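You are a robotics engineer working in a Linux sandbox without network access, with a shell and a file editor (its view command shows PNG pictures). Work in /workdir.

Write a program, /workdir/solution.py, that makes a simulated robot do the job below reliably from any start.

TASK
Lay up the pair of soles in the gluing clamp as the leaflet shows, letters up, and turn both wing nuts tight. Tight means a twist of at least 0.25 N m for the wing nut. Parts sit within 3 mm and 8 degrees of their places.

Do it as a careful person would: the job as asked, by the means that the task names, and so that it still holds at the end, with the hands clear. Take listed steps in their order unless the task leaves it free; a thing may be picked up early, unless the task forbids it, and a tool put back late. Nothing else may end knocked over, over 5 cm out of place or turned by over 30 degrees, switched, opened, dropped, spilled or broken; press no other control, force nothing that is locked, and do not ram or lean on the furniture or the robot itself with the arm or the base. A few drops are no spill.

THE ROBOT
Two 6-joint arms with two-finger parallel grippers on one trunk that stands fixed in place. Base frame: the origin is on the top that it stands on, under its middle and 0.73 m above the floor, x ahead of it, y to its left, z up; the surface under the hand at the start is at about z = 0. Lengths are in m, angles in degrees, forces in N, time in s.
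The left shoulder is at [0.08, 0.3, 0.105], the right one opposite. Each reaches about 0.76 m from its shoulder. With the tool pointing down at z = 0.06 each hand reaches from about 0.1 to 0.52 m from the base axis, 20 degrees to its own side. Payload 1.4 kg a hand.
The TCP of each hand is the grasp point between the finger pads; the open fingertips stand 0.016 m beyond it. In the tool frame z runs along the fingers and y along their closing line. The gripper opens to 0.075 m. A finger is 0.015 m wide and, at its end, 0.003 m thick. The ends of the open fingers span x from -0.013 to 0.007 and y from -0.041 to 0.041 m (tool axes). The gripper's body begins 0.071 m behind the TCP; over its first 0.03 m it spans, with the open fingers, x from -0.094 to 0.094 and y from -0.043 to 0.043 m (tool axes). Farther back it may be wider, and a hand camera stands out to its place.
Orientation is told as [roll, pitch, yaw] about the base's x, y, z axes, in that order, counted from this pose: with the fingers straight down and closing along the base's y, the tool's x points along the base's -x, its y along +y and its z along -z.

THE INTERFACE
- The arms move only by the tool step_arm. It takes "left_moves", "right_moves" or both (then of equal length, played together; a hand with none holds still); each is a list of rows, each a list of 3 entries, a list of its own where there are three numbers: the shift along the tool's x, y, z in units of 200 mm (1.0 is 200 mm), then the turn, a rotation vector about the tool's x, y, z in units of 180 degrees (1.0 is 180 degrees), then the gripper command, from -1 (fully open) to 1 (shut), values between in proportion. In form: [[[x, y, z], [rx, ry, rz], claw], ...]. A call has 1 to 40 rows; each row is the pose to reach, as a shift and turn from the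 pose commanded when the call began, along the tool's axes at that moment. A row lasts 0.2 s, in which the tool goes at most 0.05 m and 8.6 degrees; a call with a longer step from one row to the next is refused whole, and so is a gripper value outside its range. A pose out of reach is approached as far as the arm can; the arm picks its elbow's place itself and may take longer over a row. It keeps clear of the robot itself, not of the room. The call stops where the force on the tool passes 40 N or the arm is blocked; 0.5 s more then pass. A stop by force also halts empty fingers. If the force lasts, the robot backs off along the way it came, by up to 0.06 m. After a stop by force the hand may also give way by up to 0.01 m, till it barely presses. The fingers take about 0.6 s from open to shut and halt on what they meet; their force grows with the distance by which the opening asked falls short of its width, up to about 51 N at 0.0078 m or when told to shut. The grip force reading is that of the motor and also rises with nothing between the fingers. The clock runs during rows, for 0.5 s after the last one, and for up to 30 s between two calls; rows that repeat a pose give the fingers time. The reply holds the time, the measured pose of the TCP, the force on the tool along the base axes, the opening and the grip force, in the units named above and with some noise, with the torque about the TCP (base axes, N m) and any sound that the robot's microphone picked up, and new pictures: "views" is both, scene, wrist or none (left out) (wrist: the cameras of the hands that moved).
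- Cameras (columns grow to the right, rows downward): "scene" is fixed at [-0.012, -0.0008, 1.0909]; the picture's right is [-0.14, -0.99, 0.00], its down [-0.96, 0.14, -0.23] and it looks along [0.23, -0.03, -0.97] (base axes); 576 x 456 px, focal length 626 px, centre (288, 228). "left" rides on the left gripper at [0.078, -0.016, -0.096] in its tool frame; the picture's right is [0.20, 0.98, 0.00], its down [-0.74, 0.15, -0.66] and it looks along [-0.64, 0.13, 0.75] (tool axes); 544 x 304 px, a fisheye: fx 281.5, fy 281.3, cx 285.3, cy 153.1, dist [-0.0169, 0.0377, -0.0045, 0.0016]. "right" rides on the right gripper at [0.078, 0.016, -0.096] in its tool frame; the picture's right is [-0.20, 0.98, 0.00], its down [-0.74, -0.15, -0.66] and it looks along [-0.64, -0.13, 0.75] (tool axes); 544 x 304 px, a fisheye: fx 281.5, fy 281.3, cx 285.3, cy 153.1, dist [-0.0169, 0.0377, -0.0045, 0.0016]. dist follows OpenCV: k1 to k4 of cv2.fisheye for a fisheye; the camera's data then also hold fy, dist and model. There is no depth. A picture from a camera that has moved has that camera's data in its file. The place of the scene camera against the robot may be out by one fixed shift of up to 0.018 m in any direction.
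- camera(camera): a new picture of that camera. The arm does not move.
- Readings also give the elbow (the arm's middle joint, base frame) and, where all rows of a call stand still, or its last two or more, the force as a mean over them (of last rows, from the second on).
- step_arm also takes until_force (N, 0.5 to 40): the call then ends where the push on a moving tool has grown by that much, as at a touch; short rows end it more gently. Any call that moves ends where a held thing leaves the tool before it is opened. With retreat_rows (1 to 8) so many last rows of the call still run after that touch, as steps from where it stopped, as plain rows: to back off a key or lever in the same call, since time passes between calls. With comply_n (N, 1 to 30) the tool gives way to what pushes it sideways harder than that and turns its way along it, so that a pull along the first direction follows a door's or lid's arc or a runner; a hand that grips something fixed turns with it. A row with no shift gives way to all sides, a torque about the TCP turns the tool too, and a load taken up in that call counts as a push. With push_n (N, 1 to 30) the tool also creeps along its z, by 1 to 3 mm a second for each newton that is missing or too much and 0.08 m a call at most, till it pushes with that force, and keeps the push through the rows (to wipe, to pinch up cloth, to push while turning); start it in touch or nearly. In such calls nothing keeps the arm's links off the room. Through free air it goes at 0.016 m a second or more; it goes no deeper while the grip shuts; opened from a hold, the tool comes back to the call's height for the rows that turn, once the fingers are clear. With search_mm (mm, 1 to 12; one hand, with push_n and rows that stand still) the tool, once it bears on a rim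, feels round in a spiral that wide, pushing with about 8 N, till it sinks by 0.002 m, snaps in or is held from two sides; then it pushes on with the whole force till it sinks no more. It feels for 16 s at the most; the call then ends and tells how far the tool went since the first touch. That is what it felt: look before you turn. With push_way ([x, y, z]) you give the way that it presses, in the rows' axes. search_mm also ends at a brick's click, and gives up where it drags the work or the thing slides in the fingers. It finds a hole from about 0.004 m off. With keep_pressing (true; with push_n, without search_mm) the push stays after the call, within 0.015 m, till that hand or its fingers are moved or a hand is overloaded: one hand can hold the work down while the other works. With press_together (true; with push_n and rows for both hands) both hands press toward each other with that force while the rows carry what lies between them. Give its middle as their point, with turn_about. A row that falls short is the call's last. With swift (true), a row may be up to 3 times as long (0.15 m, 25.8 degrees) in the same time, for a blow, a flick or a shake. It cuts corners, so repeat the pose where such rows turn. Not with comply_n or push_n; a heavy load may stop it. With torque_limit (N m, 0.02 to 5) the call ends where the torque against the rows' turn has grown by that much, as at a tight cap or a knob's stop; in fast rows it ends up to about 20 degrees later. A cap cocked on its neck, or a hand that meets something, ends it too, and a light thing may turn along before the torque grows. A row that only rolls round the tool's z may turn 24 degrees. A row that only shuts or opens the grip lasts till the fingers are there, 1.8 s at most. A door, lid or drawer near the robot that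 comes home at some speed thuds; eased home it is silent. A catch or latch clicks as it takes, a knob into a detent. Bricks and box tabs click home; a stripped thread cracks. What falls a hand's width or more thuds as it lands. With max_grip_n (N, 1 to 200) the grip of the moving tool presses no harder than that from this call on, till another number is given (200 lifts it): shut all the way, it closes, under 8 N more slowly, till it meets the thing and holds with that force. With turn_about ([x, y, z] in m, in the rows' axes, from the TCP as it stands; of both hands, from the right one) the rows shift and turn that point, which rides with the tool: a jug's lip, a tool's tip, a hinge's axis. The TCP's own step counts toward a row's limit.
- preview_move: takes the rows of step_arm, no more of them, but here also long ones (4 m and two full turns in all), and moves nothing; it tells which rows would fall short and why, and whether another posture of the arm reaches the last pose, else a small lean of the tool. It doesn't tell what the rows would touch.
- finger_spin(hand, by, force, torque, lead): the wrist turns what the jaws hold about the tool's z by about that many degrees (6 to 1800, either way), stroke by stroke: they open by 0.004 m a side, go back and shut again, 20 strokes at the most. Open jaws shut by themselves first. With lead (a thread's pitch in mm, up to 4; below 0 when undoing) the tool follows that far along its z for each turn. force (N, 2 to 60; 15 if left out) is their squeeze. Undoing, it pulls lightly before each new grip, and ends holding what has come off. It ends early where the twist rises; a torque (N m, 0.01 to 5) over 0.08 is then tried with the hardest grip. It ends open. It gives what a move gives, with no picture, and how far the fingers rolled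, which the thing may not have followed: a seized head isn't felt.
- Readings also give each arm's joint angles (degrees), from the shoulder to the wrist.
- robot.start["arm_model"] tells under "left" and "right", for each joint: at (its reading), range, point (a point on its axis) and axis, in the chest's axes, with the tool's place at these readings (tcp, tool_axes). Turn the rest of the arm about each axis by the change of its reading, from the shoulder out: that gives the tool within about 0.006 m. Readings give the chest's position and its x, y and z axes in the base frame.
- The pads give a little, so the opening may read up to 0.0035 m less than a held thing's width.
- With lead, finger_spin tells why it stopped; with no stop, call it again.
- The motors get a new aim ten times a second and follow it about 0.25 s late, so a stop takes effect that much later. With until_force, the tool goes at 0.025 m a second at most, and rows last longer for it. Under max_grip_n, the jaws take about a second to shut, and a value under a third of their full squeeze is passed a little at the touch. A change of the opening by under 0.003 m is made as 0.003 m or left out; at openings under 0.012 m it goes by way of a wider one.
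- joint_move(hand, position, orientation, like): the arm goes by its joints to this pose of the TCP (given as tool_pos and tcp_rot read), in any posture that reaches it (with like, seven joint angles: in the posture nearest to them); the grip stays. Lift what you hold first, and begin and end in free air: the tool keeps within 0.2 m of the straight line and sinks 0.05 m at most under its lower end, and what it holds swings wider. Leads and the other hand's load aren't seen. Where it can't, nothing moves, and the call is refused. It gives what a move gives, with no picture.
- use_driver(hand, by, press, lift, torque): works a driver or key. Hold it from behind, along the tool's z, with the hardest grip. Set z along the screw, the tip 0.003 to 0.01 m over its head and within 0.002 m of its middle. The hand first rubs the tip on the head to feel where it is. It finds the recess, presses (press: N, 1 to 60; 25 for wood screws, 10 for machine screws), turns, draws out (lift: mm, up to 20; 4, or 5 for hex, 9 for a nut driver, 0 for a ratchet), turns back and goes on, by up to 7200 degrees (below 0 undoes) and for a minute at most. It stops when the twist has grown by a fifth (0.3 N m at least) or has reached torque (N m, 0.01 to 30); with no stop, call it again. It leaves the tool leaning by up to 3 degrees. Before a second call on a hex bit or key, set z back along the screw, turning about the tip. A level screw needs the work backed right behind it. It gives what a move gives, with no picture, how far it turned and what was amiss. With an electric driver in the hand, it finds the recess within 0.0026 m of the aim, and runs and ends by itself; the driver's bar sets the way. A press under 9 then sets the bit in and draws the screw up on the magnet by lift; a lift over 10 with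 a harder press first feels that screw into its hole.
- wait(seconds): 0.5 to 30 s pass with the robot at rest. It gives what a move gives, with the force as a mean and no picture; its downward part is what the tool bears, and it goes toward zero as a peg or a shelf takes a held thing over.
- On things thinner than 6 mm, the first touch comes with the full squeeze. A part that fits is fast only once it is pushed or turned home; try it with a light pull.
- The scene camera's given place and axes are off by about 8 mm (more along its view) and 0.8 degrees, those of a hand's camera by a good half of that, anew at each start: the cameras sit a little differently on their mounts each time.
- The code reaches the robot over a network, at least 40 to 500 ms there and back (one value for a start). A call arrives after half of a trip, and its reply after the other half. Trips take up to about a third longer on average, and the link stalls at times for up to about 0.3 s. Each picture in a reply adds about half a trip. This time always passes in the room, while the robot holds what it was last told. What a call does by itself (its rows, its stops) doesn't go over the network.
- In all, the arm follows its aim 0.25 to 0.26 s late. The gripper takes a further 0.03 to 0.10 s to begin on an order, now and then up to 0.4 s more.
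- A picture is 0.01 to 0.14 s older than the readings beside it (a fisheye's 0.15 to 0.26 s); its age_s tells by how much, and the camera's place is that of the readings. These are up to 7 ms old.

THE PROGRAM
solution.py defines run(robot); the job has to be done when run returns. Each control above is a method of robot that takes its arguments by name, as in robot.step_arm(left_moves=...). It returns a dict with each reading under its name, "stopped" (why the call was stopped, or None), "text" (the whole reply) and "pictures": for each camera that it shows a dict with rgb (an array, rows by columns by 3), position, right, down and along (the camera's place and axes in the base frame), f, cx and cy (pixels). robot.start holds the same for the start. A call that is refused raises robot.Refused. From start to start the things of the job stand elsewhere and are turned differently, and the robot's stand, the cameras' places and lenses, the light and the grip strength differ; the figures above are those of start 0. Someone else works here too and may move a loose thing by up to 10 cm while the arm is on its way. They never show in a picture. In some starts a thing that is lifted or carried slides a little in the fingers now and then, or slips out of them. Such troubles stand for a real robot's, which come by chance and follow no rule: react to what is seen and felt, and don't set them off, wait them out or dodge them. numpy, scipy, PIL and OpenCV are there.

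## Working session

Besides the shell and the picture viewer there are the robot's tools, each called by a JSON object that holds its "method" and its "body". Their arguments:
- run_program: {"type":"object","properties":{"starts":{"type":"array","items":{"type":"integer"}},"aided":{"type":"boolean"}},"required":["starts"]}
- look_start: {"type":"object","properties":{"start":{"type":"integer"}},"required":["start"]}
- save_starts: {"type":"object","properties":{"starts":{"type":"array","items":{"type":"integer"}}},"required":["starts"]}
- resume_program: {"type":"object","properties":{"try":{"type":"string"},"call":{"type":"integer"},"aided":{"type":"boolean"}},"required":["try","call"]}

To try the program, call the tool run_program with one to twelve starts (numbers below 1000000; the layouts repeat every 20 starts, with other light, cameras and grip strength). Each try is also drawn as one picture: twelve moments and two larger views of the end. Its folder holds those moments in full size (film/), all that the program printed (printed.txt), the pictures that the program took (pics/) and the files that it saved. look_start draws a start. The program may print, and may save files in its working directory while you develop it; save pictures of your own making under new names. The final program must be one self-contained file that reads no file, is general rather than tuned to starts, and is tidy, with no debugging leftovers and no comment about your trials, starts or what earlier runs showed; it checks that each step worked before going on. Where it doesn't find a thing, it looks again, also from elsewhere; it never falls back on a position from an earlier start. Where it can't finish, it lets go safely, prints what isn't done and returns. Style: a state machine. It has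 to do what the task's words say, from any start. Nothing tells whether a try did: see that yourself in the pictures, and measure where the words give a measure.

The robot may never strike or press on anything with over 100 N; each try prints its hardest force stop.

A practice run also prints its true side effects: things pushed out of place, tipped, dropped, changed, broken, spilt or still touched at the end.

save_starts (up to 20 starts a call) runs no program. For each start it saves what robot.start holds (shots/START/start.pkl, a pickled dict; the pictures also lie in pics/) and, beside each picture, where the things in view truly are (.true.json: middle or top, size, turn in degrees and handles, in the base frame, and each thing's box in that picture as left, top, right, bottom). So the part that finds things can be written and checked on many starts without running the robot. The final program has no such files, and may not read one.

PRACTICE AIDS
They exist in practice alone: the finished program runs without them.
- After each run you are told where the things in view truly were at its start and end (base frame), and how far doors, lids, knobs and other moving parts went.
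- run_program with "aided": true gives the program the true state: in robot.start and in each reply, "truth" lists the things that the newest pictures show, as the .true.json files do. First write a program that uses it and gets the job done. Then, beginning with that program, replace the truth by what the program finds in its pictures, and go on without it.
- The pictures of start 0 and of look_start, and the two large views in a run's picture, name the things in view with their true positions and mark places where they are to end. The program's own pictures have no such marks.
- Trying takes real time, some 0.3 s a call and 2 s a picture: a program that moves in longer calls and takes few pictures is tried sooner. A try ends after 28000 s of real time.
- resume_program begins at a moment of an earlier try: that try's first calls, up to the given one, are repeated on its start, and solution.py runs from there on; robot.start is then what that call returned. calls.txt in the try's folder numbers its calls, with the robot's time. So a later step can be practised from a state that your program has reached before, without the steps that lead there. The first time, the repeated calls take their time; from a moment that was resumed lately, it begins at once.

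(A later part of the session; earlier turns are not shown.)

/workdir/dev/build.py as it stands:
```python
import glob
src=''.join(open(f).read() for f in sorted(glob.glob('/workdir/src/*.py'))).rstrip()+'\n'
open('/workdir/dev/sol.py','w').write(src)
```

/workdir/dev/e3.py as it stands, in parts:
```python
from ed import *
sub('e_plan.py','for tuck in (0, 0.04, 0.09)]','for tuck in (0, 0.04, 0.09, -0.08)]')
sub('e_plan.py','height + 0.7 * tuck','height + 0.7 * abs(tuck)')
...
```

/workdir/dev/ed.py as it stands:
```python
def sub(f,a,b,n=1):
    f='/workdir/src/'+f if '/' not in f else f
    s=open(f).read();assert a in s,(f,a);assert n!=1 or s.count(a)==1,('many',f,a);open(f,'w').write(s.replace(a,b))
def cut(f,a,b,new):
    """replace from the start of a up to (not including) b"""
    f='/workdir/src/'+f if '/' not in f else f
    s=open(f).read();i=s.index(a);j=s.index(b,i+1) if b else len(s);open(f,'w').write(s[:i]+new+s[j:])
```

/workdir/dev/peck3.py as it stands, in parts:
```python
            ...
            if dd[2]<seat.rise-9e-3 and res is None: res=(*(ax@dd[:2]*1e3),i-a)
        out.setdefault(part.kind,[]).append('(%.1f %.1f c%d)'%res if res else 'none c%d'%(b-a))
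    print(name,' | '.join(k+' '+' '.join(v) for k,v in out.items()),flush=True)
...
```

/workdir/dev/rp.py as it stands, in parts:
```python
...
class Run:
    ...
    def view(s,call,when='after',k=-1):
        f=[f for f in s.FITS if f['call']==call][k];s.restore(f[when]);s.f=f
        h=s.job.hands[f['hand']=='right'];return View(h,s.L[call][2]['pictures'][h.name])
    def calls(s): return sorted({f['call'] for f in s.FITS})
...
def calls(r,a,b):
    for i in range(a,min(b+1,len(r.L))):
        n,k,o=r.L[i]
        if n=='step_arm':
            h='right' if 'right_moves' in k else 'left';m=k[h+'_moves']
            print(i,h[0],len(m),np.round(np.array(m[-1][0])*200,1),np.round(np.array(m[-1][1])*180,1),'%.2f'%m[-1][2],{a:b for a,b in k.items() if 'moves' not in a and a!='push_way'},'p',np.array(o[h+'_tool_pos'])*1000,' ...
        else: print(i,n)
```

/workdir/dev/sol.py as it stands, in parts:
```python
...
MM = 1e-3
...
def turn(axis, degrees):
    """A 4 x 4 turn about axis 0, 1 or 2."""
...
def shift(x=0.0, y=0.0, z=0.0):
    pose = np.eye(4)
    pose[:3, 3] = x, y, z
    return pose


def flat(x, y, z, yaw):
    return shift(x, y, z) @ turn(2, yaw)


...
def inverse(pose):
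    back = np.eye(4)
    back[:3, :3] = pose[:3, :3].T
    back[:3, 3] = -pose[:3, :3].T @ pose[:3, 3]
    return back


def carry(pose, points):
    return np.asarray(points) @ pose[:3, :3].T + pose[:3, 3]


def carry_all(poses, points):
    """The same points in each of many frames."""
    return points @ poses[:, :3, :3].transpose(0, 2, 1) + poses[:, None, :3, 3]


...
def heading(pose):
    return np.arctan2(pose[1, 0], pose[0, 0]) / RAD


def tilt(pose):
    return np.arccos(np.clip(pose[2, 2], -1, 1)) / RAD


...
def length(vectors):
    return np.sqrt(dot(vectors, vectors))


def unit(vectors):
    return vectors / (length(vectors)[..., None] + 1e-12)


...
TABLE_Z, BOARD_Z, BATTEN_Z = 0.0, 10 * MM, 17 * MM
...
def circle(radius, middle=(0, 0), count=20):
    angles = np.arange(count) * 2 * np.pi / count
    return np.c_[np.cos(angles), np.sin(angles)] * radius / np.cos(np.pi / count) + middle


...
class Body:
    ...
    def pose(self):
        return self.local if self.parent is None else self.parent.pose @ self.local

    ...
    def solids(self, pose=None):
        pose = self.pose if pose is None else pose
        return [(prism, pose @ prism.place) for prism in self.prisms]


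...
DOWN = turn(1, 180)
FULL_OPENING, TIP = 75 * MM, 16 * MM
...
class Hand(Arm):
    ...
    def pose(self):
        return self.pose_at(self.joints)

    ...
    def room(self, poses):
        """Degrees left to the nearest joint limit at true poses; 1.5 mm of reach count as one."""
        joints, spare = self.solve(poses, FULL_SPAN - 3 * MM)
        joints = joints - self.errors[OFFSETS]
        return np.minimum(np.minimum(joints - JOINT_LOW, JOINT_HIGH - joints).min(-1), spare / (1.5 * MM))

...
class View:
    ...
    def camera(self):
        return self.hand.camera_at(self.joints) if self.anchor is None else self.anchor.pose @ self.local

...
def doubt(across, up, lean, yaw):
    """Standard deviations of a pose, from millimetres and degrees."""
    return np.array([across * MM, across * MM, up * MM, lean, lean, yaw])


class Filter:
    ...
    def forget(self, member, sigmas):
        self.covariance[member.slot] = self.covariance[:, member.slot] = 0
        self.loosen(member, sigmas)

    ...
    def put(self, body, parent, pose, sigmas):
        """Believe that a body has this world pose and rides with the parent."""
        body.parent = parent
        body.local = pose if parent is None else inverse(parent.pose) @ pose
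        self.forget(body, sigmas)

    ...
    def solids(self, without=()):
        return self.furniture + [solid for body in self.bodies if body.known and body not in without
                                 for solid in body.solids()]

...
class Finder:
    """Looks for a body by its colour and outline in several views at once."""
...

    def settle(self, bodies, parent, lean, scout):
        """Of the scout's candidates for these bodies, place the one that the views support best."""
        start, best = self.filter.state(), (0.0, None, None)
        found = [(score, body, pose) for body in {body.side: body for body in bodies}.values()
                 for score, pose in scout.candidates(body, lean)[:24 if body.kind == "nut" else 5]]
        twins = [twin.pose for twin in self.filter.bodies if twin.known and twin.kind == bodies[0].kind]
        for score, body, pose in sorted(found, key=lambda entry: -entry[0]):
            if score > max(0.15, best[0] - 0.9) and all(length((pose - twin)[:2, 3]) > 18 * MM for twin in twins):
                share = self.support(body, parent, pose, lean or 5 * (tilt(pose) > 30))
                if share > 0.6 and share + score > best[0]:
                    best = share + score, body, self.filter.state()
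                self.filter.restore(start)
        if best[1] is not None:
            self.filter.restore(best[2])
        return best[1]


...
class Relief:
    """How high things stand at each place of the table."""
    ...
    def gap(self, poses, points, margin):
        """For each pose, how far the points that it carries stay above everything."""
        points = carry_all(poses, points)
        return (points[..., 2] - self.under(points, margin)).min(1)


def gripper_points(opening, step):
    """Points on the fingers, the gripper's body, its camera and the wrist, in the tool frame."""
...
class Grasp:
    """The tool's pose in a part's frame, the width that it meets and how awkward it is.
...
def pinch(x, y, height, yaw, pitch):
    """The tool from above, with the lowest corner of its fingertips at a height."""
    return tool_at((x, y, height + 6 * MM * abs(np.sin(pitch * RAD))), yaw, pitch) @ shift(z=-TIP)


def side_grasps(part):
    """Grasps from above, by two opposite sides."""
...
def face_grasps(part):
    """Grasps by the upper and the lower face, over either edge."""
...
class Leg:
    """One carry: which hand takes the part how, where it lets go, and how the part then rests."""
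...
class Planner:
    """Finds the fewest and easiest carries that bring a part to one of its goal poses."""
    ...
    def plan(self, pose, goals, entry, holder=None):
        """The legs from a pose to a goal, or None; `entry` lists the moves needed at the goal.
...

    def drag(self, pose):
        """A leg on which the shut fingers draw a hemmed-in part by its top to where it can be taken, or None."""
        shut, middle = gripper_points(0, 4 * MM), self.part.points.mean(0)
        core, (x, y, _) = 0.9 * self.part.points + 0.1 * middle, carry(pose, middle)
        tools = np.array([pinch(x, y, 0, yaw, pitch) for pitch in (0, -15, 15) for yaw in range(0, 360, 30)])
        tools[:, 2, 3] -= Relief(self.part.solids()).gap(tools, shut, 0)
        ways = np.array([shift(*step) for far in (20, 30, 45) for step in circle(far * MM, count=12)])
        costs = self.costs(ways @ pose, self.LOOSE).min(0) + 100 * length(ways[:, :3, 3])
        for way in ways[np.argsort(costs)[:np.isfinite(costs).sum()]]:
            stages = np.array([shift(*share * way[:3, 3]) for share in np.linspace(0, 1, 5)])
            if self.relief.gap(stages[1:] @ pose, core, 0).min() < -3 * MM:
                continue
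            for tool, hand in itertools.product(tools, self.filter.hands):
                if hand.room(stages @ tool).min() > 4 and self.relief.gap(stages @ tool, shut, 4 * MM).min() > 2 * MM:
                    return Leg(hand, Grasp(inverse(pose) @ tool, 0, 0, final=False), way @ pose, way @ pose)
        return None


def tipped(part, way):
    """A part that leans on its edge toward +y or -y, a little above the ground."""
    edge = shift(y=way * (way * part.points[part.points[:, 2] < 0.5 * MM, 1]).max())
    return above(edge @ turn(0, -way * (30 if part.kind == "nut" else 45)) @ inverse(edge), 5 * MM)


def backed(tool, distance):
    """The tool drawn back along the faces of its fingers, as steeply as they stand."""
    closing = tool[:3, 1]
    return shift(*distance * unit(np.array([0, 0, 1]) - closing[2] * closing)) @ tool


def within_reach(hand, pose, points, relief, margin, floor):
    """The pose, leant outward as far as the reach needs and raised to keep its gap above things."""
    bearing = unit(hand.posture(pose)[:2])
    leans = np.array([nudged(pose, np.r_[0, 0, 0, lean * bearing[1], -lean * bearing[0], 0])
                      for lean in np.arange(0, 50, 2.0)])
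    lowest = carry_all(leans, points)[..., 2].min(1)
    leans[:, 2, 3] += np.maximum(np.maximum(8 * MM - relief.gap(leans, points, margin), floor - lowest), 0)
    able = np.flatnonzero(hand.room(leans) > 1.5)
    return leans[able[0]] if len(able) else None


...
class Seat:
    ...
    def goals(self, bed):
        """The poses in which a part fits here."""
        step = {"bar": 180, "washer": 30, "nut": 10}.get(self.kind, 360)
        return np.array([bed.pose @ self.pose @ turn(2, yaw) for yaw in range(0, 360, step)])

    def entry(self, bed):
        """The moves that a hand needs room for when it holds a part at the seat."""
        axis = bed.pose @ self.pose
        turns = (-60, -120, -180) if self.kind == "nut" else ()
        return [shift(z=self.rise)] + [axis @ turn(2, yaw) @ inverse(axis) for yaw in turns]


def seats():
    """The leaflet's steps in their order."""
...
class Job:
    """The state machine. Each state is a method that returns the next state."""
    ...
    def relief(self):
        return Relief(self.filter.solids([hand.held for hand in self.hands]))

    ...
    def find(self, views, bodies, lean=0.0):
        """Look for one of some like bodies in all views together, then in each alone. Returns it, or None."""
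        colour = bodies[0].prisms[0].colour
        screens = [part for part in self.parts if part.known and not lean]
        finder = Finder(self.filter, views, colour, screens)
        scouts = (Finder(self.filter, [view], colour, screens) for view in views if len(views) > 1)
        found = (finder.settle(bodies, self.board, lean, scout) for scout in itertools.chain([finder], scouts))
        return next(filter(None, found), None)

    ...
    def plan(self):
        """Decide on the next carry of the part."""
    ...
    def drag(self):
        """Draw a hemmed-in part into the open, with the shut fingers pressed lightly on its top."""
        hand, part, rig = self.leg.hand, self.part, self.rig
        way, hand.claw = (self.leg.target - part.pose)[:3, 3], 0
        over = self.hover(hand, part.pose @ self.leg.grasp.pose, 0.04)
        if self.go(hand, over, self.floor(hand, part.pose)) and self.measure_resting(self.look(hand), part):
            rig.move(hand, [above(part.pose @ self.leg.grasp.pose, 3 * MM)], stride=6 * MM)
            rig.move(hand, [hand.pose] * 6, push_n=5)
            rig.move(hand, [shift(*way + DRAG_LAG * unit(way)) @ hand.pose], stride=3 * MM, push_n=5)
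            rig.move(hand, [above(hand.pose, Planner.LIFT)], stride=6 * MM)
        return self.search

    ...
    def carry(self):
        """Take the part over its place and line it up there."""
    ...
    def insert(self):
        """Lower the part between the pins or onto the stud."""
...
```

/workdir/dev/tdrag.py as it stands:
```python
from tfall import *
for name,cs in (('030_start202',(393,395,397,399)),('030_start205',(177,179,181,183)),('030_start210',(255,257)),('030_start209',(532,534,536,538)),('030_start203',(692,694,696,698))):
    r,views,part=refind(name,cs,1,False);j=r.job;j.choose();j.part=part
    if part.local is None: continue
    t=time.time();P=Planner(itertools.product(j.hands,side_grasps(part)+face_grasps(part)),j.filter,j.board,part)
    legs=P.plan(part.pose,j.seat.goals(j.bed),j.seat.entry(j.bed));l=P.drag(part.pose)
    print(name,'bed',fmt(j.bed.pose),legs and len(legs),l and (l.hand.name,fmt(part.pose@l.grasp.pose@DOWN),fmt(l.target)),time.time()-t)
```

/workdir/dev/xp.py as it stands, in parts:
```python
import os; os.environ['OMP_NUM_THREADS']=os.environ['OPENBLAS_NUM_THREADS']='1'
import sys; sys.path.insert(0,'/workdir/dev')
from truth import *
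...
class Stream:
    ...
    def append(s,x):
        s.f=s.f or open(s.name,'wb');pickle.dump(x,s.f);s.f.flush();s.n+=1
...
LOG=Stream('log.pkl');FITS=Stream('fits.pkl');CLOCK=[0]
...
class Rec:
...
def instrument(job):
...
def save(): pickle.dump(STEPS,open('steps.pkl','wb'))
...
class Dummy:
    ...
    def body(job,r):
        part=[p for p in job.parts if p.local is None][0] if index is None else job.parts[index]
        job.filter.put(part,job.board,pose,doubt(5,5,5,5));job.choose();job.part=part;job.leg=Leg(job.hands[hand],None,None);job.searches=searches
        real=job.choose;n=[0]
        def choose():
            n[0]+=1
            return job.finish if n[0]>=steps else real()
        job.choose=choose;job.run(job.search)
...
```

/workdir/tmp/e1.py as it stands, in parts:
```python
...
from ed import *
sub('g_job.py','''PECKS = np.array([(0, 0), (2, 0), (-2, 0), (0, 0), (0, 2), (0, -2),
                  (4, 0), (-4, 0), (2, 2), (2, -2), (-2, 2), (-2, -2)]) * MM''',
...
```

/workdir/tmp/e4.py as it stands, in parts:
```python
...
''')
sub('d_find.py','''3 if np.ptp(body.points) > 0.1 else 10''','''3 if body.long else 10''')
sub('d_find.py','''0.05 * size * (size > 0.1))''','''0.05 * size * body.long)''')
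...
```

View /workdir/tmp/a.png

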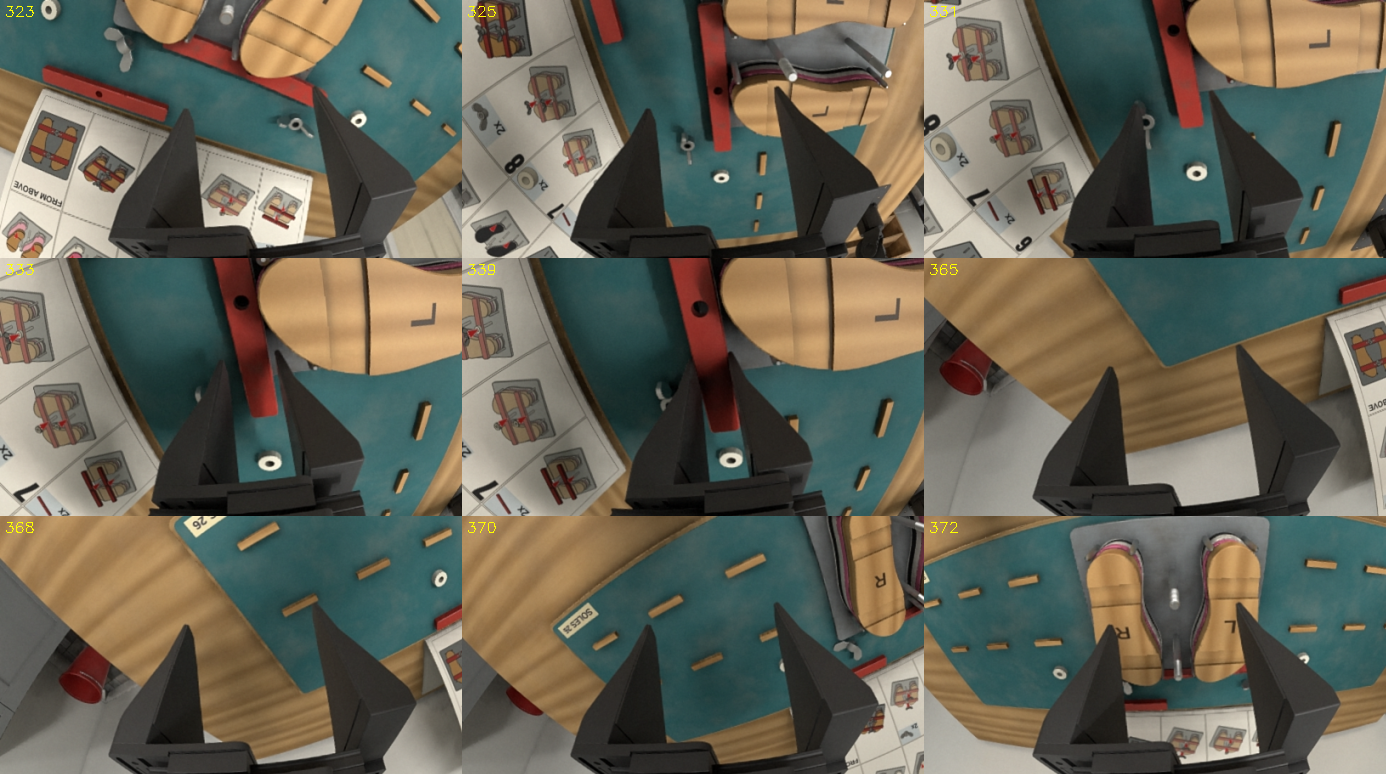

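```bash
cd /workdir; cat >> dev/xp.py <<'EOF'

def fresh(robot,count,steps=1,patch=None):
    """resume a run without logs: the first `count` seats are filled; survey anew and go on for some steps"""
    r=Rec(robot);start=dict(robot.start)
    start['pictures']={n:robot.camera(camera=n)['pictures'][n] for n in ('left','right')}
    LOG.append(('start',{},start));job=Job(Dummy(start));job.rig.robot=r
    for seat,part in zip(job.seats[:count],job.parts):
        seat.part,part.parent,part.local=part,job.bed,seat.pose;job.filter.forget(part,doubt(1,.4,.3,1))
    instrument(job);real=job.choose;n=[0]
    def choose():
        n[0]+=1
        return job.finish if n[0]>steps else real()
    job.choose=choose
    try:
        if patch: patch(job,r)
        job.run()
    except Exception: traceback.print_exc()
    finally: save()
EOF
cat > solution.py <<'EOF'
import os; os.environ['OMP_NUM_THREADS']=os.environ['OPENBLAS_NUM_THREADS']='1'
import sys; sys.path.insert(0,'/workdir/dev')
from xp import *
def patch(job,r): job.SURVEYS=3;job.TRIES=4
def run(robot): fresh(robot,8,1,patch)
EOF
sed -n 296,310p runs/035_start411/calls.txt
```

```text
296 481.9 s camera
297 483.5 s step_arm
298 484.7 s step_arm
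299 486.0 s step_arm
300 487.6 s step_arm
301 487.7 s camera
302 489.5 s step_arm
303 490.7 s step_arm
304 492.6 s step_arm
305 499.2 s step_arm
306 502.7 s step_arm
307 502.8 s camera
308 505.9 s step_arm
309 506.0 s camera
310 508.8 s step_arm
```

{"method": "resume_program", "body": {"try": "035_start411", "call": 306}}

```text
start 411: the program ran to its end; ended at 823 s after 135 calls; force stops 0; side effects: none; picture: runs/036_start411/film.png
truly, at the start (base frame, m): steel clamp bed middle [0.293, -0.116, 0.049], turned -90.0 degrees; black left outsole middle [0.291, 0.058, 0.021], turned -3.0 degrees; white left midsole middle [0.291, -0.292, 0.022], turned 2.0 degrees; pink left footbed middle [0.291, 0.156, 0.021], turned -2.0 degrees; left wooden pressure pad middle [0.485, 0.249, 0.019], turned -49.0 degrees; black right outsole middle [0.291, -0.485, 0.021], turned 3.0 degrees; white right midsole middle [0.291, 0.257, 0.022], turned -2.0 degrees; pink right footbed middle [0.291, -0.387, 0.021], turned 2.0 degrees; right wooden pressure pad middle [0.464, -0.424, 0.019], turned -35.0 degrees; red clamp bar middle [0.48, -0.011, 0.015], turned -90.0 degrees; white nylon washer middle [0.395, 0.077, 0.014], turned 74.0 degrees; red clamp bar middle [0.48, -0.221, 0.015], turned -90.0 degrees; white nylon washer middle [0.396, -0.295, 0.014], turned -10.0 degrees; wing nut middle [0.431, 0.004, 0.022], turned -90.0 degrees; wing nut middle [0.415, -0.199, 0.019], turned 47.0 degrees; teal work board middle [0.343, -0.116, 0.009], turned -90.0 degrees
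truly, at the end (base frame, m): steel clamp bed middle [0.293, -0.116, 0.049], turned -90.0 degrees; black left outsole middle [0.292, -0.063, 0.022], turned 1.0 degrees; white left midsole middle [0.292, -0.064, 0.031], turned 1.0 degrees; pink left footbed middle [0.294, -0.065, 0.04], turned 1.0 degrees; left wooden pressure pad middle [0.293, -0.064, 0.052], turned 0.0 degrees; black right outsole middle [0.293, -0.167, 0.022], turned -1.0 degrees; white right midsole middle [0.293, -0.167, 0.031], turned -1.0 degrees; pink right footbed middle [0.293, -0.167, 0.04], turned -1.0 degrees; right wooden pressure pad middle [0.294, -0.167, 0.052], turned 0.0 degrees; red clamp bar middle [0.401, -0.066, 0.019], turned -90.0 degrees; white nylon washer middle [0.395, 0.077, 0.014], turned 74.0 degrees; red clamp bar middle [0.48, -0.221, 0.015], turned -90.0 degrees; white nylon washer middle [0.396, -0.295, 0.014], turned -10.0 degrees; wing nut middle [0.431, 0.004, 0.022], turned -90.0 degrees; wing nut middle [0.414, -0.201, 0.018], turned 47.0 degrees; teal work board middle [0.343, -0.116, 0.009], turned -90.0 degrees
[33] No way found to carry the bar
[48] No way found to carry the bar
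[82] No way found to carry the bar
[97] No way found to carry the bar
[133] Not done: toe bar, heel bar, toe washer, heel washer, toe nut, heel nut
```

```bash
cd /workdir/dev; export OMP_NUM_THREADS=1 OPENBLAS_NUM_THREADS=1; cut -c1-170 ../runs/036_start411/trace.txt | head -70; python3 - <<'EOF'
from rp import *
r=Run('036_start411')
calls(r,33,42)
EOF
```

```text
[33] survey: bed (288.5 -117.6 10.1 | yaw -0.7 tilt 0.1) board (338.3 -118.2 -0.1 | yaw -0.7 tilt 0.0) 
     bar (397.0 -72.0 9.8 | yaw 90.3 tilt 0.0) 
     bar (474.6 -225.6 9.9 | yaw 89.0 tilt 0.3) 
     washer (392.7 66.8 9.8 | yaw -23.8 tilt 0.0) 
     washer (390.3 -296.7 9.8 | yaw -149.6 tilt 0.0) 
     nut (399.2 -197.3 21.7 | yaw 44.2 tilt 89.5) 
     nut (427.8 -1.7 10.2 | yaw -90.3 tilt 0.0)
[33] survey -> choose
[33] t=558 wall 56
[33] ## Step: toe bar
[33] ## No way found to carry the bar
[33] plan -> drag
[35]  fit bed q0.73 n282 d1.5mm 0.4deg
[35]  fit bar q0.53 n79 d4.5mm 0.7deg (398.6 -67.9 10.1 | yaw 91.0 tilt 0.0)
[35]  fit bar q0.56 n79 d4.8mm 0.7deg (398.6 -67.5 10.0 | yaw 91.0 tilt 0.0)
[39] drag -> search
[42]  fit bed q0.70 n167 d1.6mm 0.5deg
[44]  fit bed q0.74 n288 d1.5mm 0.2deg
[44]    cand bar q0.57 (398.2 -72.6 17.8 | yaw -91.1 tilt 0.0)
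[44]    cand bar q0.55 (398.2 -72.6 17.8 | yaw 88.9 tilt 0.0)
[44]    cand bar q0.63 (398.4 -71.8 17.9 | yaw -91.0 tilt 0.0)
[46]  fit bed q0.69 n371 d1.5mm 0.1deg
[48]  fit bed q0.70 n355 d1.2mm 0.3deg
[48]    cand bar q0.57 (397.9 -72.8 17.8 | yaw 88.8 tilt 0.0)
[48]    cand bar q0.63 (398.1 -72.0 17.8 | yaw 89.0 tilt 0.0)
[48]    cand bar q0.58 (397.7 -91.6 10.0 | yaw 88.8 tilt 0.0)
[48]    cand bar q0.65 (396.9 -92.8 10.1 | yaw 89.2 tilt 0.0)
[48]    cand bar q0.91 (396.1 -70.3 13.6 | yaw 89.0 tilt 33.3)
[48]    cand bar q0.96 (395.2 -69.4 13.9 | yaw 89.3 tilt 33.3)
[48]    cand bar q0.96 (397.0 -69.7 13.7 | yaw 89.1 tilt 32.8)
[48] search -> plan
[48] ## No way found to carry the bar
[48] plan -> survey
[82] survey: bed (288.3 -118.2 9.9 | yaw -0.7 tilt 0.1) board (337.9 -118.3 0.0 | yaw -0.7 tilt 0.1) 
     bar (397.0 -68.5 10.1 | yaw 89.5 tilt 0.1) 
     bar (473.9 -225.5 9.5 | yaw 89.3 tilt 0.3) 
     washer (393.9 74.3 9.7 | yaw -40.6 tilt 0.0) 
     washer (389.1 -298.9 9.7 | yaw -110.7 tilt 0.0) 
     nut (428.3 0.2 9.9 | yaw -90.2 tilt 0.0) 
     nut (401.1 -196.6 16.8 | yaw 46.1 tilt 88.0)
[82] survey -> plan
[82] ## No way found to carry the bar
[82] plan -> drag
[84]  fit bed q0.69 n143 d1.1mm 0.2deg
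[84]  fit bar q0.55 n116 d0.7mm 0.1deg (396.6 -68.0 10.2 | yaw 89.4 tilt 0.1)
[84]  fit bar q0.57 n129 d2.4mm 3.8deg (395.9 -67.6 12.1 | yaw 88.9 tilt 3.7)
[88] drag -> search
[91]  fit bed q0.57 n161 d1.5mm 0.4deg
[93]  fit bed q0.72 n280 d0.7mm 0.2deg
[95]  fit bed q0.66 n367 d1.1mm 0.1deg
[97]  fit bed q0.74 n351 d1.4mm 0.2deg
[97]    cand bar q0.90 (395.7 -70.3 14.0 | yaw 89.0 tilt 33.5)
[97]    cand bar q0.96 (394.8 -69.1 14.3 | yaw 89.4 tilt 33.5)
[97]    cand bar q0.66 (398.1 -70.0 11.1 | yaw -91.0 tilt 6.7)
[97]    cand bar q0.68 (396.7 -68.8 11.5 | yaw -91.1 tilt 5.3)
[97]    cand bar q0.59 (400.8 -70.4 17.6 | yaw -91.3 tilt 33.9)
[97]    cand bar q0.76 (393.5 -53.0 17.1 | yaw 89.5 tilt 34.3)
[97]    cand bar q0.79 (395.0 -53.1 16.2 | yaw 88.8 tilt 34.2)
[97]    cand bar q0.66 (396.6 -75.7 23.2 | yaw -91.0 tilt 5.1)
[97]    cand bar q0.96 (391.9 -69.6 19.7 | yaw -91.8 tilt 34.4)
[97] search -> plan
[97] ## No way found to carry the bar
[97] plan -> survey
[131] survey: bed (288.0 -118.1 9.9 | yaw -0.8 tilt 0.2) board (337.7 -118.5 0.1 | yaw -0.7 tilt 0.1) 
     bar (396.5 -70.3 10.2 | yaw -90.5 tilt 0.1) 
     bar (473.2 -226.0 9.6 | yaw -91.2 tilt 0.2) 
     washer (393.5 73.7 9.6 | yaw 92.3 tilt 0.0) 
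     washer (388.6 -298.9 9.8 | yaw -87.5 tilt 0.0) 
     nut (399.8 -197.1 19.2 | yaw 44.3 tilt 89.0) 
     nut (427.6 0.6 9.9 | yaw -90.5 tilt 0.0)
33 camera
34 r 15 [-20.2  43.9  65.3] [ -6.8  11.9 -67.2] 1.00 {} p [398.6 -67.9  86.1] F [-3.4, -2.1, -1.7] T [0.01, -0.01, 0.02] w 0.0 37.5 
35 camera
36 r 9 [-4.5  1.5 45.8] [-0.4 -0.1 -1. ] 1.00 {} p [399.7 -63.3  42.4] F [-2.0, -2.4, 1.2] T [0.03, 0.03, -0.01] w 0.0 37.2 
37 r 7 [ 0.7 -0.4 -1.1] [0.2 0.2 0.3] 1.00 {'push_n': 5} p [403.1 -63.4  39.8] F [-1.9, -2.0, 4.9] T [0.04, 0.0, -0.03] w 0.0 37.3 
38 r 23 [ 53.6 -33.9   1.9] [-0.   0.3 -0. ] 1.00 {'push_n': 5} p [ 429.  -113.7   27.1] F [-2.7, 1.0, 5.2] T [-0.01, 0.0, -0.01] w 0.0 36.6 
39 r 5 [ -0.2  -0.4 -20. ] [ 0. -0.  0.] 1.00 {} p [ 431.  -116.4   42.2] F [0.2, 0.6, -1.4] T [0.08, 0.04, -0.02] w 0.0 37.1 
40 r 7 [  0.8  -2.4 -84.8] [ 1.7 -0.9  0. ] 1.00 {} p [ 430.4 -118.3  130.1] F [0.7, 0.4, 0.2] T [0.03, 0.03, -0.01] w 0.0 37.4 
41 r 12 [-43.2  47.8  -0.4] [-0.  -0.4 55.9] -1.00 {} p [384.8 -72.8 126.8] F [-2.6, -1.8, -2.1] T [0.04, 0.05, 0.01] w 0.075 0.1 
42 camera
```

```bash
cd /workdir; cat > tmp/e2.py <<'EOF'
import sys; sys.path.insert(0,'/workdir/dev')
from ed import *
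cut('e_plan.py','    def drag(self, pose):','def tipped(part, way):','''    def drag(self, pose):
        """A leg on which the shut fingers move a hemmed-in or propped part to where it can be taken, or None."""
        core, own = 0.9 * self.part.points + 0.1 * self.part.points.mean(0), Relief(self.part.solids())
        ways = np.array([shift(*step) for far in (20, 30, 45) for step in circle(far * MM, count=12)])
        ends = ways @ (pose if tilt(pose) > 60 else flat(*pose[:3, 3], heading(pose)))
        ends[:, 2, 3] -= self.relief.gap(ends, self.part.points, 0)
        costs = self.costs(ends, self.LOOSE).min(0) + 100 * length(ways[:, :3, 3])
        found = []
        for cost, way in zip(costs[np.isfinite(costs)], ways[np.isfinite(costs)]):
            stages = np.array([shift(*share * way[:3, 3]) for share in np.linspace(0, 1, 5)])
            if self.relief.gap(stages[1:] @ pose, core, 0).min() > -3 * MM:
                # A little chance keeps a futile try from being repeated.
                found += [(cost + price + self.filter.random.uniform(0, 3), stages, *touch)
                          for price, *touch in touches(carry(pose, self.part.points), way[:3, 3])]
        for _, stages, point, pushing in sorted(found, key=lambda entry: entry[0]):
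            for tool, hand in itertools.product(self.strokes(point, pushing, stages, own), self.filter.hands):
                if hand.room(stages @ tool).min() > 4:
                    return Leg(hand, Grasp(inverse(pose) @ tool, 0, 0, final=False), *[stages[-1] @ pose] * 2)
        return None

    def strokes(self, point, pushing, stages, own):
        """Poses of the shut fingers, behind the part or on its top, from which they can go through the stages."""
        shut = gripper_points(0, 4 * MM)
        tools = np.array([pinch(*point, yaw, pitch) for pitch in (0, -15, 15) for yaw in range(0, 360, 30)])
        clear = np.min([self.relief.gap(stage @ tools, shut, 4 * MM) for stage in stages], axis=0)
        touch = own.gap(tools, shut, 2 * MM * pushing)
        sink = np.minimum(clear, touch)
        tools[:, 2, 3] -= sink
        return tools[sink > 5 * MM if pushing else clear > touch + 2 * MM]


def touches(points, way):
    """Where fingertips may move a part along a way: cost, place at the part's height, and whether they push it."""
    middle, along = points.mean(0), unit(way)
    found, levers = [(5, middle, False)], np.cross(points - middle, along)[:, 2]
    for lever in np.array([0, 25, -25, 50, -50, 70, -70]) * MM:
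        near = points[np.abs(levers - lever) < 6 * MM]
        if len(near):
            rear = np.r_[near[(near @ along).argmin(), :2], near[:, 2].max()]
            found += [(60 * abs(lever), rear - gap * along, True) for gap in (7 * MM, 12 * MM)]
    return found


''')
sub('g_job.py','"""Draw a hemmed-in part into the open, with the shut fingers pressed lightly on its top."""','"""Move a part into the open, with the shut fingers pressed lightly on its top or on the ground behind it."""')
sub('d_find.py','def settle(self, bodies, parent, lean, scout):','def settle(self, bodies, parent, lean, scout, needed):')
sub('d_find.py','if share > 0.6 and share + score','if share > needed and share + score')
sub('g_job.py','''        finder = Finder(self.filter, views, colour, screens)
''','''        # A part that may have fallen has to fit well before it is taken to lie flat.
        needed = 0.75 if self.searches and not lean and self.part.kind == bodies[0].kind else 0.6
        finder = Finder(self.filter, views, colour, screens)
''')
sub('g_job.py','finder.settle(bodies, self.board, lean, scout) for','finder.settle(bodies, self.board, lean, scout, needed) for')
EOF
python3 tmp/e2.py && python3 dev/build.py; awk 'length>120' dev/sol.py; cd dev; export OMP_NUM_THREADS=1 OPENBLAS_NUM_THREADS=1; cat > tpush.py <<'EOF'
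from tfall import *
import sys
r=Run('036_start411');j=r.job
v=r.view(48,k=0);j.seats
part=[p for p in j.parts if p.local is None][0];j.choose();j.part=part
for y in (-70,-118,-150):
  j.filter.put(part,j.board,flat(.3952,y*1e-3,.0139,89.3)@turn(0,33.3),doubt(1,1,1,1))
  print(fmt(part.pose),np.round(part.pose[:3,2],2))
  for k in range(3):
    t=time.time();P=Planner(itertools.product(j.hands,side_grasps(part)+face_grasps(part)),j.filter,j.board,part)
    legs=P.plan(part.pose,j.seat.goals(j.bed),j.seat.entry(j.bed));t1=time.time();l=P.drag(part.pose)
    print(legs and len(legs),l and (l.hand.name,fmt(part.pose@l.grasp.pose@shift(z=TIP)@DOWN),np.round((l.target-part.pose)[:2,3]*1e3)),'%.1f %.1f'%(t1-t,time.time()-t1))
EOF
python3 tpush.py
```

```text
(395.2 -70.0 13.9 | yaw 89.3 tilt 33.3) [ 0.55 -0.01  0.84]
None ('right', '(399.7 -166.8 10.6 | yaw -0.0 tilt 0.0)', array([ 0., 21.])) 0.6 0.1
None ('right', '(399.7 -161.8 13.0 | yaw -0.0 tilt 0.0)', array([ 0., 31.])) 0.5 0.1
None ('right', '(399.7 -166.8 10.6 | yaw -0.0 tilt 0.0)', array([ 0., 31.])) 0.5 0.1
(395.2 -118.0 13.9 | yaw 89.3 tilt 33.3) [ 0.55 -0.01  0.84]
None ('right', '(396.6 -118.0 27.2 | yaw -0.0 tilt 0.0)', array([ 0., 21.])) 0.5 0.1
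None ('right', '(396.6 -118.0 27.2 | yaw -0.0 tilt 0.0)', array([ 0., 21.])) 0.5 0.1
None ('right', '(396.6 -118.0 27.2 | yaw -0.0 tilt 0.0)', array([ 0., 47.])) 0.5 0.1
(395.2 -150.0 13.9 | yaw 89.3 tilt 33.3) [ 0.55 -0.01  0.84]
None None 0.5 0.1
None None 0.5 0.1
None None 0.5 0.1
```

```bash
cd /workdir/dev; export OMP_NUM_THREADS=1 OPENBLAS_NUM_THREADS=1; cat > tmp_t.py <<'EOF'
from tfall import *
r=Run('036_start411');j=r.job
v=r.view(48,k=0)
part=[p for p in j.parts if p.local is None][0];j.choose();j.part=part
for y in (-70,-118,-150):
    pose=flat(.3952,y*1e-3,.0139,89.3)@turn(0,33.3);j.filter.put(part,j.board,pose,doubt(1,1,1,1))
    s=Planner(itertools.product(j.hands,side_grasps(part)+face_grasps(part)),j.filter,j.board,part)
    core, own = 0.9 * part.points + 0.1 * part.points.mean(0), Relief(part.solids())
    ways = np.array([shift(*step) for far in (20, 30, 45) for step in circle(far * MM, count=12)])
    ends = ways @ flat(*pose[:3, 3], heading(pose))
    ends[:, 2, 3] -= s.relief.gap(ends, part.points, 0)
    costs = s.costs(ends, s.LOOSE).min(0)
    for w,e,c in zip(ways,ends,costs):
        if w[0,3]<-1e-3: continue
        st=np.array([shift(*share * w[:3, 3]) for share in np.linspace(0, 1, 5)])
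        n=[len(s.strokes(p,pu,st,own)) for _,p,pu in touches(carry(pose,part.points),w[:3,3])]
        print(y,np.round(w[:2,3]*1e3),'z%.0f c%.1f gap%.1f'%(e[2,3]*1e3,c,s.relief.gap(st[1:]@pose,core,0).min()*1e3),n)
EOF
python3 tmp_t.py | awk 'NR<=21 || NR%2==1' | cut -c1-130
```

```text
-70 [21.  0.] z33 c0.0 gap-12.2 [27, 0, 0, 2, 0, 19, 9, 18, 16, 27, 30, 0, 0, 29, 32]
-70 [18. 10.] z21 c0.0 gap-16.4 [27, 0, 0, 17, 15, 16, 6, 5, 0, 17, 29, 0, 0, 23, 31]
-70 [10. 18.] z10 cinf gap-0.9 [27, 8, 12, 2, 0, 12, 16, 2, 8, 0, 6]
-70 [ 0. 21.] z18 c1.8 gap-0.9 [26, 22, 29]
-70 [ -0. -21.] z18 c3.6 gap-0.9 [25, 23, 35]
-70 [ 10. -18.] z10 cinf gap-0.9 [27, 17, 26, 1, 0, 20, 35, 5, 8, 7, 27]
-70 [ 18. -10.] z21 c0.0 gap-16.2 [27, 6, 5, 0, 0, 26, 30, 18, 4, 26, 34, 11, 1, 34, 36]
-70 [31.  0.] z33 c0.2 gap-23.8 [26, 0, 0, 2, 0, 19, 9, 18, 16, 23, 27, 0, 0, 27, 32]
-70 [27. 16.] z33 c0.6 gap-22.7 [26, 0, 0, 17, 15, 15, 6, 5, 0, 17, 28, 0, 0, 22, 31]
-70 [16. 27.] z21 c0.0 gap-4.7 [25, 9, 12, 2, 0, 12, 16, 2, 8, 0, 6]
-70 [ 0. 31.] z18 c0.0 gap-0.9 [26, 21, 29]
-70 [ -0. -31.] z18 c3.6 gap-0.9 [25, 22, 35]
-70 [ 16. -27.] z10 cinf gap-0.9 [27, 17, 25, 1, 0, 20, 34, 6, 8, 0, 9]
-70 [ 27. -16.] z33 c0.0 gap-16.4 [27, 6, 5, 0, 0, 26, 29, 18, 4, 25, 34, 11, 1, 34, 36]
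-70 [47.  0.] z21 c0.4 gap-23.8 [24, 0, 0, 2, 0, 19, 9, 18, 16, 0, 0, 0, 0, 9, 18]
-70 [40. 23.] z33 c0.6 gap-20.3 [26, 0, 0, 17, 15, 0, 3, 5, 0, 5, 14, 0, 0, 0, 6]
-70 [23. 40.] z33 c0.6 gap-24.1 [9, 9, 12, 2, 0, 12, 16, 2, 8, 0, 6]
-70 [ 0. 47.] z18 c0.0 gap-0.9 [25, 21, 28]
-70 [ -0. -47.] z30 c0.6 gap-0.9 [24, 21, 33]
-70 [ 23. -40.] z30 c0.0 gap-0.9 [27, 17, 25, 1, 0, 18, 31, 6, 8, 0, 0]
-70 [ 40. -23.] z33 c0.0 gap-16.4 [27, 6, 5, 0, 0, 25, 29, 18, 4, 0, 6, 11, 1, 3, 24]
-118 [18. 10.] z27 c0.0 gap-8.2 [28, 14, 2, 0, 0, 6, 0, 17, 16, 1, 0, 0, 2, 16, 6]
-118 [ 0. 21.] z18 c3.6 gap-0.9 [27, 0, 0]
-118 [ 10. -18.] z30 c0.0 gap-19.4 [27, 1, 0, 12, 15, 18, 30, 0, 0, 4, 14]
-118 [31.  0.] z27 c0.0 gap-18.1 [28, 19, 16, 2, 0, 3, 0, 0, 0, 0, 0, 0, 0, 18, 10]
-118 [16. 27.] z10 cinf gap-0.9 [28, 2, 0, 15, 21, 5, 6, 0, 0, 0, 0]
-118 [ -0. -31.] z30 c2.4 gap-21.2 [24, 15, 29]
-118 [ 27. -16.] z28 c0.0 gap-19.1 [28, 10, 0, 13, 2, 0, 0, 0, 0, 17, 19, 0, 0, 28, 29]
-118 [40. 23.] z33 c0.0 gap-18.4 [28, 14, 2, 0, 0, 6, 0, 16, 17, 1, 0, 0, 0, 0, 2]
-118 [ 0. 47.] z18 c1.8 gap-0.9 [24, 0, 0]
-118 [ 23. -40.] z28 c0.0 gap-20.3 [27, 1, 0, 12, 15, 17, 29, 0, 0, 4, 17]
-150 [21.  0.] z29 c0.0 gap-20.3 [26, 0, 0, 6, 0, 19, 8, 0, 0, 12, 0, 32, 30, 0, 0]
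-150 [10. 18.] z29 c0.0 gap-21.2 [26, 10, 17, 4, 26, 13, 13, 0, 0, 0, 0]
-150 [ -0. -21.] z30 c1.8 gap-21.2 [25, 10, 19]
-150 [ 18. -10.] z30 c0.0 gap-21.2 [26, 9, 1, 0, 0, 16, 1, 0, 0, 0, 0, 29, 29, 4, 0]
-150 [27. 16.] z28 c0.0 gap-19.1 [26, 0, 0, 16, 16, 14, 1, 0, 0, 11, 13, 19, 29, 0, 0]
-150 [ 0. 31.] z30 c0.6 gap-21.2 [24, 0, 0]
-150 [ 16. -27.] z30 c0.0 gap-20.8 [24, 17, 17, 0, 0, 3, 6, 16, 30, 4, 12]
-150 [47.  0.] z10 c1.8 gap-18.8 [23, 0, 0, 6, 0, 19, 8, 0, 0, 12, 0, 32, 30, 0, 0]
-150 [23. 40.] z30 c0.0 gap-20.3 [26, 10, 17, 0, 0, 13, 13, 0, 0, 0, 0]
-150 [ -0. -47.] z30 c0.0 gap-21.2 [0, 10, 18]
-150 [ 40. -23.] z28 c0.0 gap-18.7 [25, 9, 1, 0, 0, 16, 1, 0, 0, 0, 0, 30, 30, 4, 0]
```

```bash
cd /workdir; cat > tmp/e3.py <<'EOF'
import sys; sys.path.insert(0,'/workdir/dev')
from ed import *
cut('e_plan.py','        ways = np.array([shift(*step) for far in (20, 30, 45)','        for _, stages, point, pushing in sorted','''        # A loose nut or washer may be shoved aside.
        small = [body for body in self.filter.bodies if body.parent is self.board and not body.long]
        firm = Relief(self.filter.solids([self.part] + small))
        ways = np.array([shift(*step) for far in (20, 30, 45) for step in circle(far * MM, count=12)])
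        ends = ways @ (pose if tilt(pose) > 60 else flat(*pose[:3, 3], heading(pose)))
        ends[:, 2, 3] -= firm.gap(ends, self.part.points, 0)
        raised = carry_all(ends, self.part.points)[..., 2].min(1) > BOARD_Z + 3 * MM
        costs = self.costs(ends, self.LOOSE).min(0) + 100 * length(ways[:, :3, 3]) + 12 * raised
        found = []
        for cost, way in zip(costs[np.isfinite(costs)], ways[np.isfinite(costs)]):
            stages = np.array([shift(*share * way[:3, 3]) for share in np.linspace(0, 1, 5)])
            blocked, shoves = (each.gap(stages[1:] @ pose, core, 0).min() < -3 * MM for each in (firm, self.relief))
            # A little chance keeps a futile try from being repeated.
            found += [(cost + 4 * shoves + price + self.filter.random.uniform(0, 3), stages, *touch)
                      for price, *touch in touches(carry(pose, self.part.points), way[:3, 3]) if not blocked]
''')
EOF
python3 tmp/e3.py && python3 dev/build.py; awk 'length>120' dev/sol.py; cd dev; export OMP_NUM_THREADS=1 OPENBLAS_NUM_THREADS=1; python3 tpush.py; python3 tdrag.py 2>&1 | tail -12
```

```text
(395.2 -70.0 13.9 | yaw 89.3 tilt 33.3) [ 0.55 -0.01  0.84]
None ('right', '(383.7 -36.8 22.1 | yaw 30.0 tilt 0.0)', array([ 23., -40.])) 0.6 0.1
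None ('right', '(381.2 -32.4 21.6 | yaw -0.0 tilt 0.0)', array([ 23., -40.])) 0.5 0.1
None ('right', '(383.7 -36.8 22.1 | yaw 30.0 tilt 0.0)', array([ 23., -40.])) 0.5 0.1
(395.2 -118.0 13.9 | yaw 89.3 tilt 33.3) [ 0.55 -0.01  0.84]
None ('right', '(374.8 -120.9 17.8 | yaw -0.0 tilt 0.0)', array([31.,  0.])) 0.5 0.1
None ('right', '(380.9 -105.4 22.1 | yaw -0.0 tilt 0.0)', array([ 27., -16.])) 0.6 0.2
None ('right', '(380.7 -130.4 22.5 | yaw -0.0 tilt 0.0)', array([27., 16.])) 0.5 0.1
(395.2 -150.0 13.9 | yaw 89.3 tilt 33.3) [ 0.55 -0.01  0.84]
None ('right', '(376.6 -134.9 22.5 | yaw -60.0 tilt 15.0)', array([ 27., -16.])) 0.5 0.1
None ('right', '(376.7 -134.8 21.2 | yaw -60.0 tilt 15.0)', array([27., 16.])) 0.5 0.1
None ('right', '(376.6 -134.9 22.5 | yaw -60.0 tilt 15.0)', array([ 27., -16.])) 0.5 0.1
right pad (334.3 -224.4 17.2 | yaw -0.6 tilt 10.7) 6s
030_start202 bed (297.8 -115.7 10.4 | yaw 0.6 tilt 0.1) None ('right', '(407.0 -190.0 49.5 | yaw -0.0 tilt 0.0)', '(316.4 -234.8 17.2 | yaw -0.6 tilt 10.7)') 0.8318190574645996
left footbed (293.9 -14.4 19.8 | yaw 6.3 tilt 16.3) 2s
030_start205 bed (287.2 -121.7 10.6 | yaw -1.0 tilt 0.2) None ('left', '(199.3 -17.5 34.6 | yaw -0.0 tilt 0.0)', '(314.6 -14.4 19.8 | yaw 6.3 tilt 16.3)') 0.573218584060669
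right pad (317.7 -226.7 17.4 | yaw -7.4 tilt 10.0) 5s
030_start210 bed (298.0 -116.2 10.6 | yaw -0.1 tilt 0.1) None ('right', '(409.1 -224.0 42.5 | yaw 60.0 tilt 0.0)', '(286.6 -226.7 17.4 | yaw -7.4 tilt 10.0)') 0.7522072792053223
washer None 4s
nut (371.6 -127.1 20.7 | yaw 124.0 tilt 115.5) 2s
030_start203 bed (244.1 -65.3 10.1 | yaw -0.5 tilt 0.2) None ('right', '(396.8 -151.1 25.8 | yaw 0.0 tilt 0.0)', '(356.1 -100.2 20.7 | yaw 124.0 tilt 115.5)') 0.7211990356445312
```

```bash
cd /workdir; cat > tmp/e4.py <<'EOF'
import sys; sys.path.insert(0,'/workdir/dev')
from ed import *
cut('e_plan.py','        ends = ways @ (pose if tilt(pose) > 60','        found = []\n        for cost, way in zip','''        level = ways @ flat(*pose[:2, 3], BOARD_Z, heading(pose))
        comes_down = (firm.gap(level, self.part.points, 0) > -2 * MM) & (tilt(pose) < 60)
        ends = np.where(comes_down[:, None, None], level, ways @ pose)
        costs = self.costs(ends, self.LOOSE).min(0) + 100 * length(ways[:, :3, 3])
''')
EOF
python3 tmp/e4.py && python3 dev/build.py; awk 'length>120' dev/sol.py; cd dev; export OMP_NUM_THREADS=1 OPENBLAS_NUM_THREADS=1; python3 tpush.py; python3 tdrag.py 2>&1 | tail -12; cd ..; cat > solution.py <<'EOF'
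import os; os.environ['OMP_NUM_THREADS']=os.environ['OPENBLAS_NUM_THREADS']='1'
import sys; sys.path.insert(0,'/workdir/dev')
from xp import *
def patch(job,r):
    job.SURVEYS=4;job.TRIES=8
    real=job.plan
    def plan():
        job.plan=real;job.leg=Leg(job.hands[1],None,None);return job.search
    job.plan=plan
def run(robot): fresh(robot,8,1,patch)
EOF
```

```text
(395.2 -70.0 13.9 | yaw 89.3 tilt 33.3) [ 0.55 -0.01  0.84]
None ('right', '(381.2 -32.4 21.6 | yaw -0.0 tilt 0.0)', array([ 23., -40.])) 0.5 0.1
None ('right', '(383.7 -36.8 22.1 | yaw 30.0 tilt 0.0)', array([ 23., -40.])) 0.5 0.1
None ('right', '(381.2 -32.4 21.6 | yaw -0.0 tilt 0.0)', array([ 23., -40.])) 0.5 0.1
(395.2 -118.0 13.9 | yaw 89.3 tilt 33.3) [ 0.55 -0.01  0.84]
None ('right', '(376.4 -132.9 21.2 | yaw -60.0 tilt 15.0)', array([27., 16.])) 0.5 0.1
None ('right', '(374.8 -120.9 17.8 | yaw -0.0 tilt 0.0)', array([31.,  0.])) 0.5 0.1
None ('right', '(374.8 -120.9 17.8 | yaw -0.0 tilt 0.0)', array([31.,  0.])) 0.5 0.1
(395.2 -150.0 13.9 | yaw 89.3 tilt 33.3) [ 0.55 -0.01  0.84]
None ('right', '(376.6 -134.9 22.5 | yaw -60.0 tilt 15.0)', array([ 27., -16.])) 0.5 0.1
None ('right', '(380.9 -137.4 22.1 | yaw -0.0 tilt 0.0)', array([ 27., -16.])) 0.5 0.1
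None ('right', '(376.7 -134.8 21.2 | yaw -60.0 tilt 15.0)', array([27., 16.])) 0.5 0.1
right pad (334.3 -224.4 17.2 | yaw -0.6 tilt 10.7) 5s
030_start202 bed (297.8 -115.7 10.4 | yaw 0.6 tilt 0.1) None ('right', '(407.0 -190.0 49.5 | yaw -0.0 tilt 0.0)', '(316.4 -234.8 17.2 | yaw -0.6 tilt 10.7)') 0.797015905380249
left footbed (293.9 -14.4 19.8 | yaw 6.3 tilt 16.3) 2s
030_start205 bed (287.2 -121.7 10.6 | yaw -1.0 tilt 0.2) None ('right', '(372.1 -41.4 46.7 | yaw -0.0 tilt 0.0)', '(283.5 3.5 19.8 | yaw 6.3 tilt 16.3)') 0.5680394172668457
right pad (317.7 -226.7 17.4 | yaw -7.4 tilt 10.0) 5s
030_start210 bed (298.0 -116.2 10.6 | yaw -0.1 tilt 0.1) None ('right', '(386.0 -195.0 42.1 | yaw 30.0 tilt 0.0)', '(299.8 -237.0 17.4 | yaw -7.4 tilt 10.0)') 0.7588779926300049
washer None 4s
nut (371.6 -127.1 20.7 | yaw 124.0 tilt 115.5) 2s
030_start203 bed (244.1 -65.3 10.1 | yaw -0.5 tilt 0.2) None ('right', '(396.8 -151.1 25.8 | yaw 0.0 tilt 0.0)', '(356.1 -100.2 20.7 | yaw 124.0 tilt 115.5)') 0.6937713623046875
```

{"method": "resume_program", "body": {"try": "035_start411", "call": 306}}

```text
start 411: the program ran to its end; ended at 779 s after 139 calls; force stops 0; side effects: none; picture: runs/037_start411/film.png
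truly, at the start (base frame, m): steel clamp bed middle [0.293, -0.116, 0.049], turned -90.0 degrees; black left outsole middle [0.291, 0.058, 0.021], turned -3.0 degrees; white left midsole middle [0.291, -0.292, 0.022], turned 2.0 degrees; pink left footbed middle [0.291, 0.156, 0.021], turned -2.0 degrees; left wooden pressure pad middle [0.485, 0.249, 0.019], turned -49.0 degrees; black right outsole middle [0.291, -0.485, 0.021], turned 3.0 degrees; white right midsole middle [0.291, 0.257, 0.022], turned -2.0 degrees; pink right footbed middle [0.291, -0.387, 0.021], turned 2.0 degrees; right wooden pressure pad middle [0.464, -0.424, 0.019], turned -35.0 degrees; red clamp bar middle [0.48, -0.011, 0.015], turned -90.0 degrees; white nylon washer middle [0.395, 0.077, 0.014], turned 74.0 degrees; red clamp bar middle [0.48, -0.221, 0.015], turned -90.0 degrees; white nylon washer middle [0.396, -0.295, 0.014], turned -10.0 degrees; wing nut middle [0.431, 0.004, 0.022], turned -90.0 degrees; wing nut middle [0.415, -0.199, 0.019], turned 47.0 degrees; teal work board middle [0.343, -0.116, 0.009], turned -90.0 degrees
truly, at the end (base frame, m): steel clamp bed middle [0.293, -0.116, 0.049], turned -90.0 degrees; black left outsole middle [0.292, -0.063, 0.022], turned 1.0 degrees; white left midsole middle [0.292, -0.064, 0.031], turned 1.0 degrees; pink left footbed middle [0.294, -0.065, 0.04], turned 1.0 degrees; left wooden pressure pad middle [0.293, -0.064, 0.052], turned 0.0 degrees; black right outsole middle [0.293, -0.167, 0.022], turned -1.0 degrees; white right midsole middle [0.293, -0.167, 0.031], turned -1.0 degrees; pink right footbed middle [0.293, -0.167, 0.04], turned -1.0 degrees; right wooden pressure pad middle [0.294, -0.167, 0.052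], turned 0.0 degrees; red clamp bar middle [0.4, -0.066, 0.02], turned -89.0 degrees; white nylon washer middle [0.395, 0.077, 0.014], turned 74.0 degrees; red clamp bar middle [0.48, -0.221, 0.015], turned -90.0 degrees; white nylon washer middle [0.396, -0.295, 0.014], turned -10.0 degrees; wing nut middle [0.431, 0.004, 0.022], turned -90.0 degrees; wing nut middle [0.414, -0.201, 0.018], turned 47.0 degrees; teal work board middle [0.343, -0.116, 0.009], turned -90.0 degrees
[33] The clamp was not found; looking again
[67] The clamp was not found; looking again
[101] The clamp was not found; looking again
[135] The clamp was not found; looking again
[137] Not done: toe bar, heel bar, toe washer, heel washer, toe nut, heel nut
```

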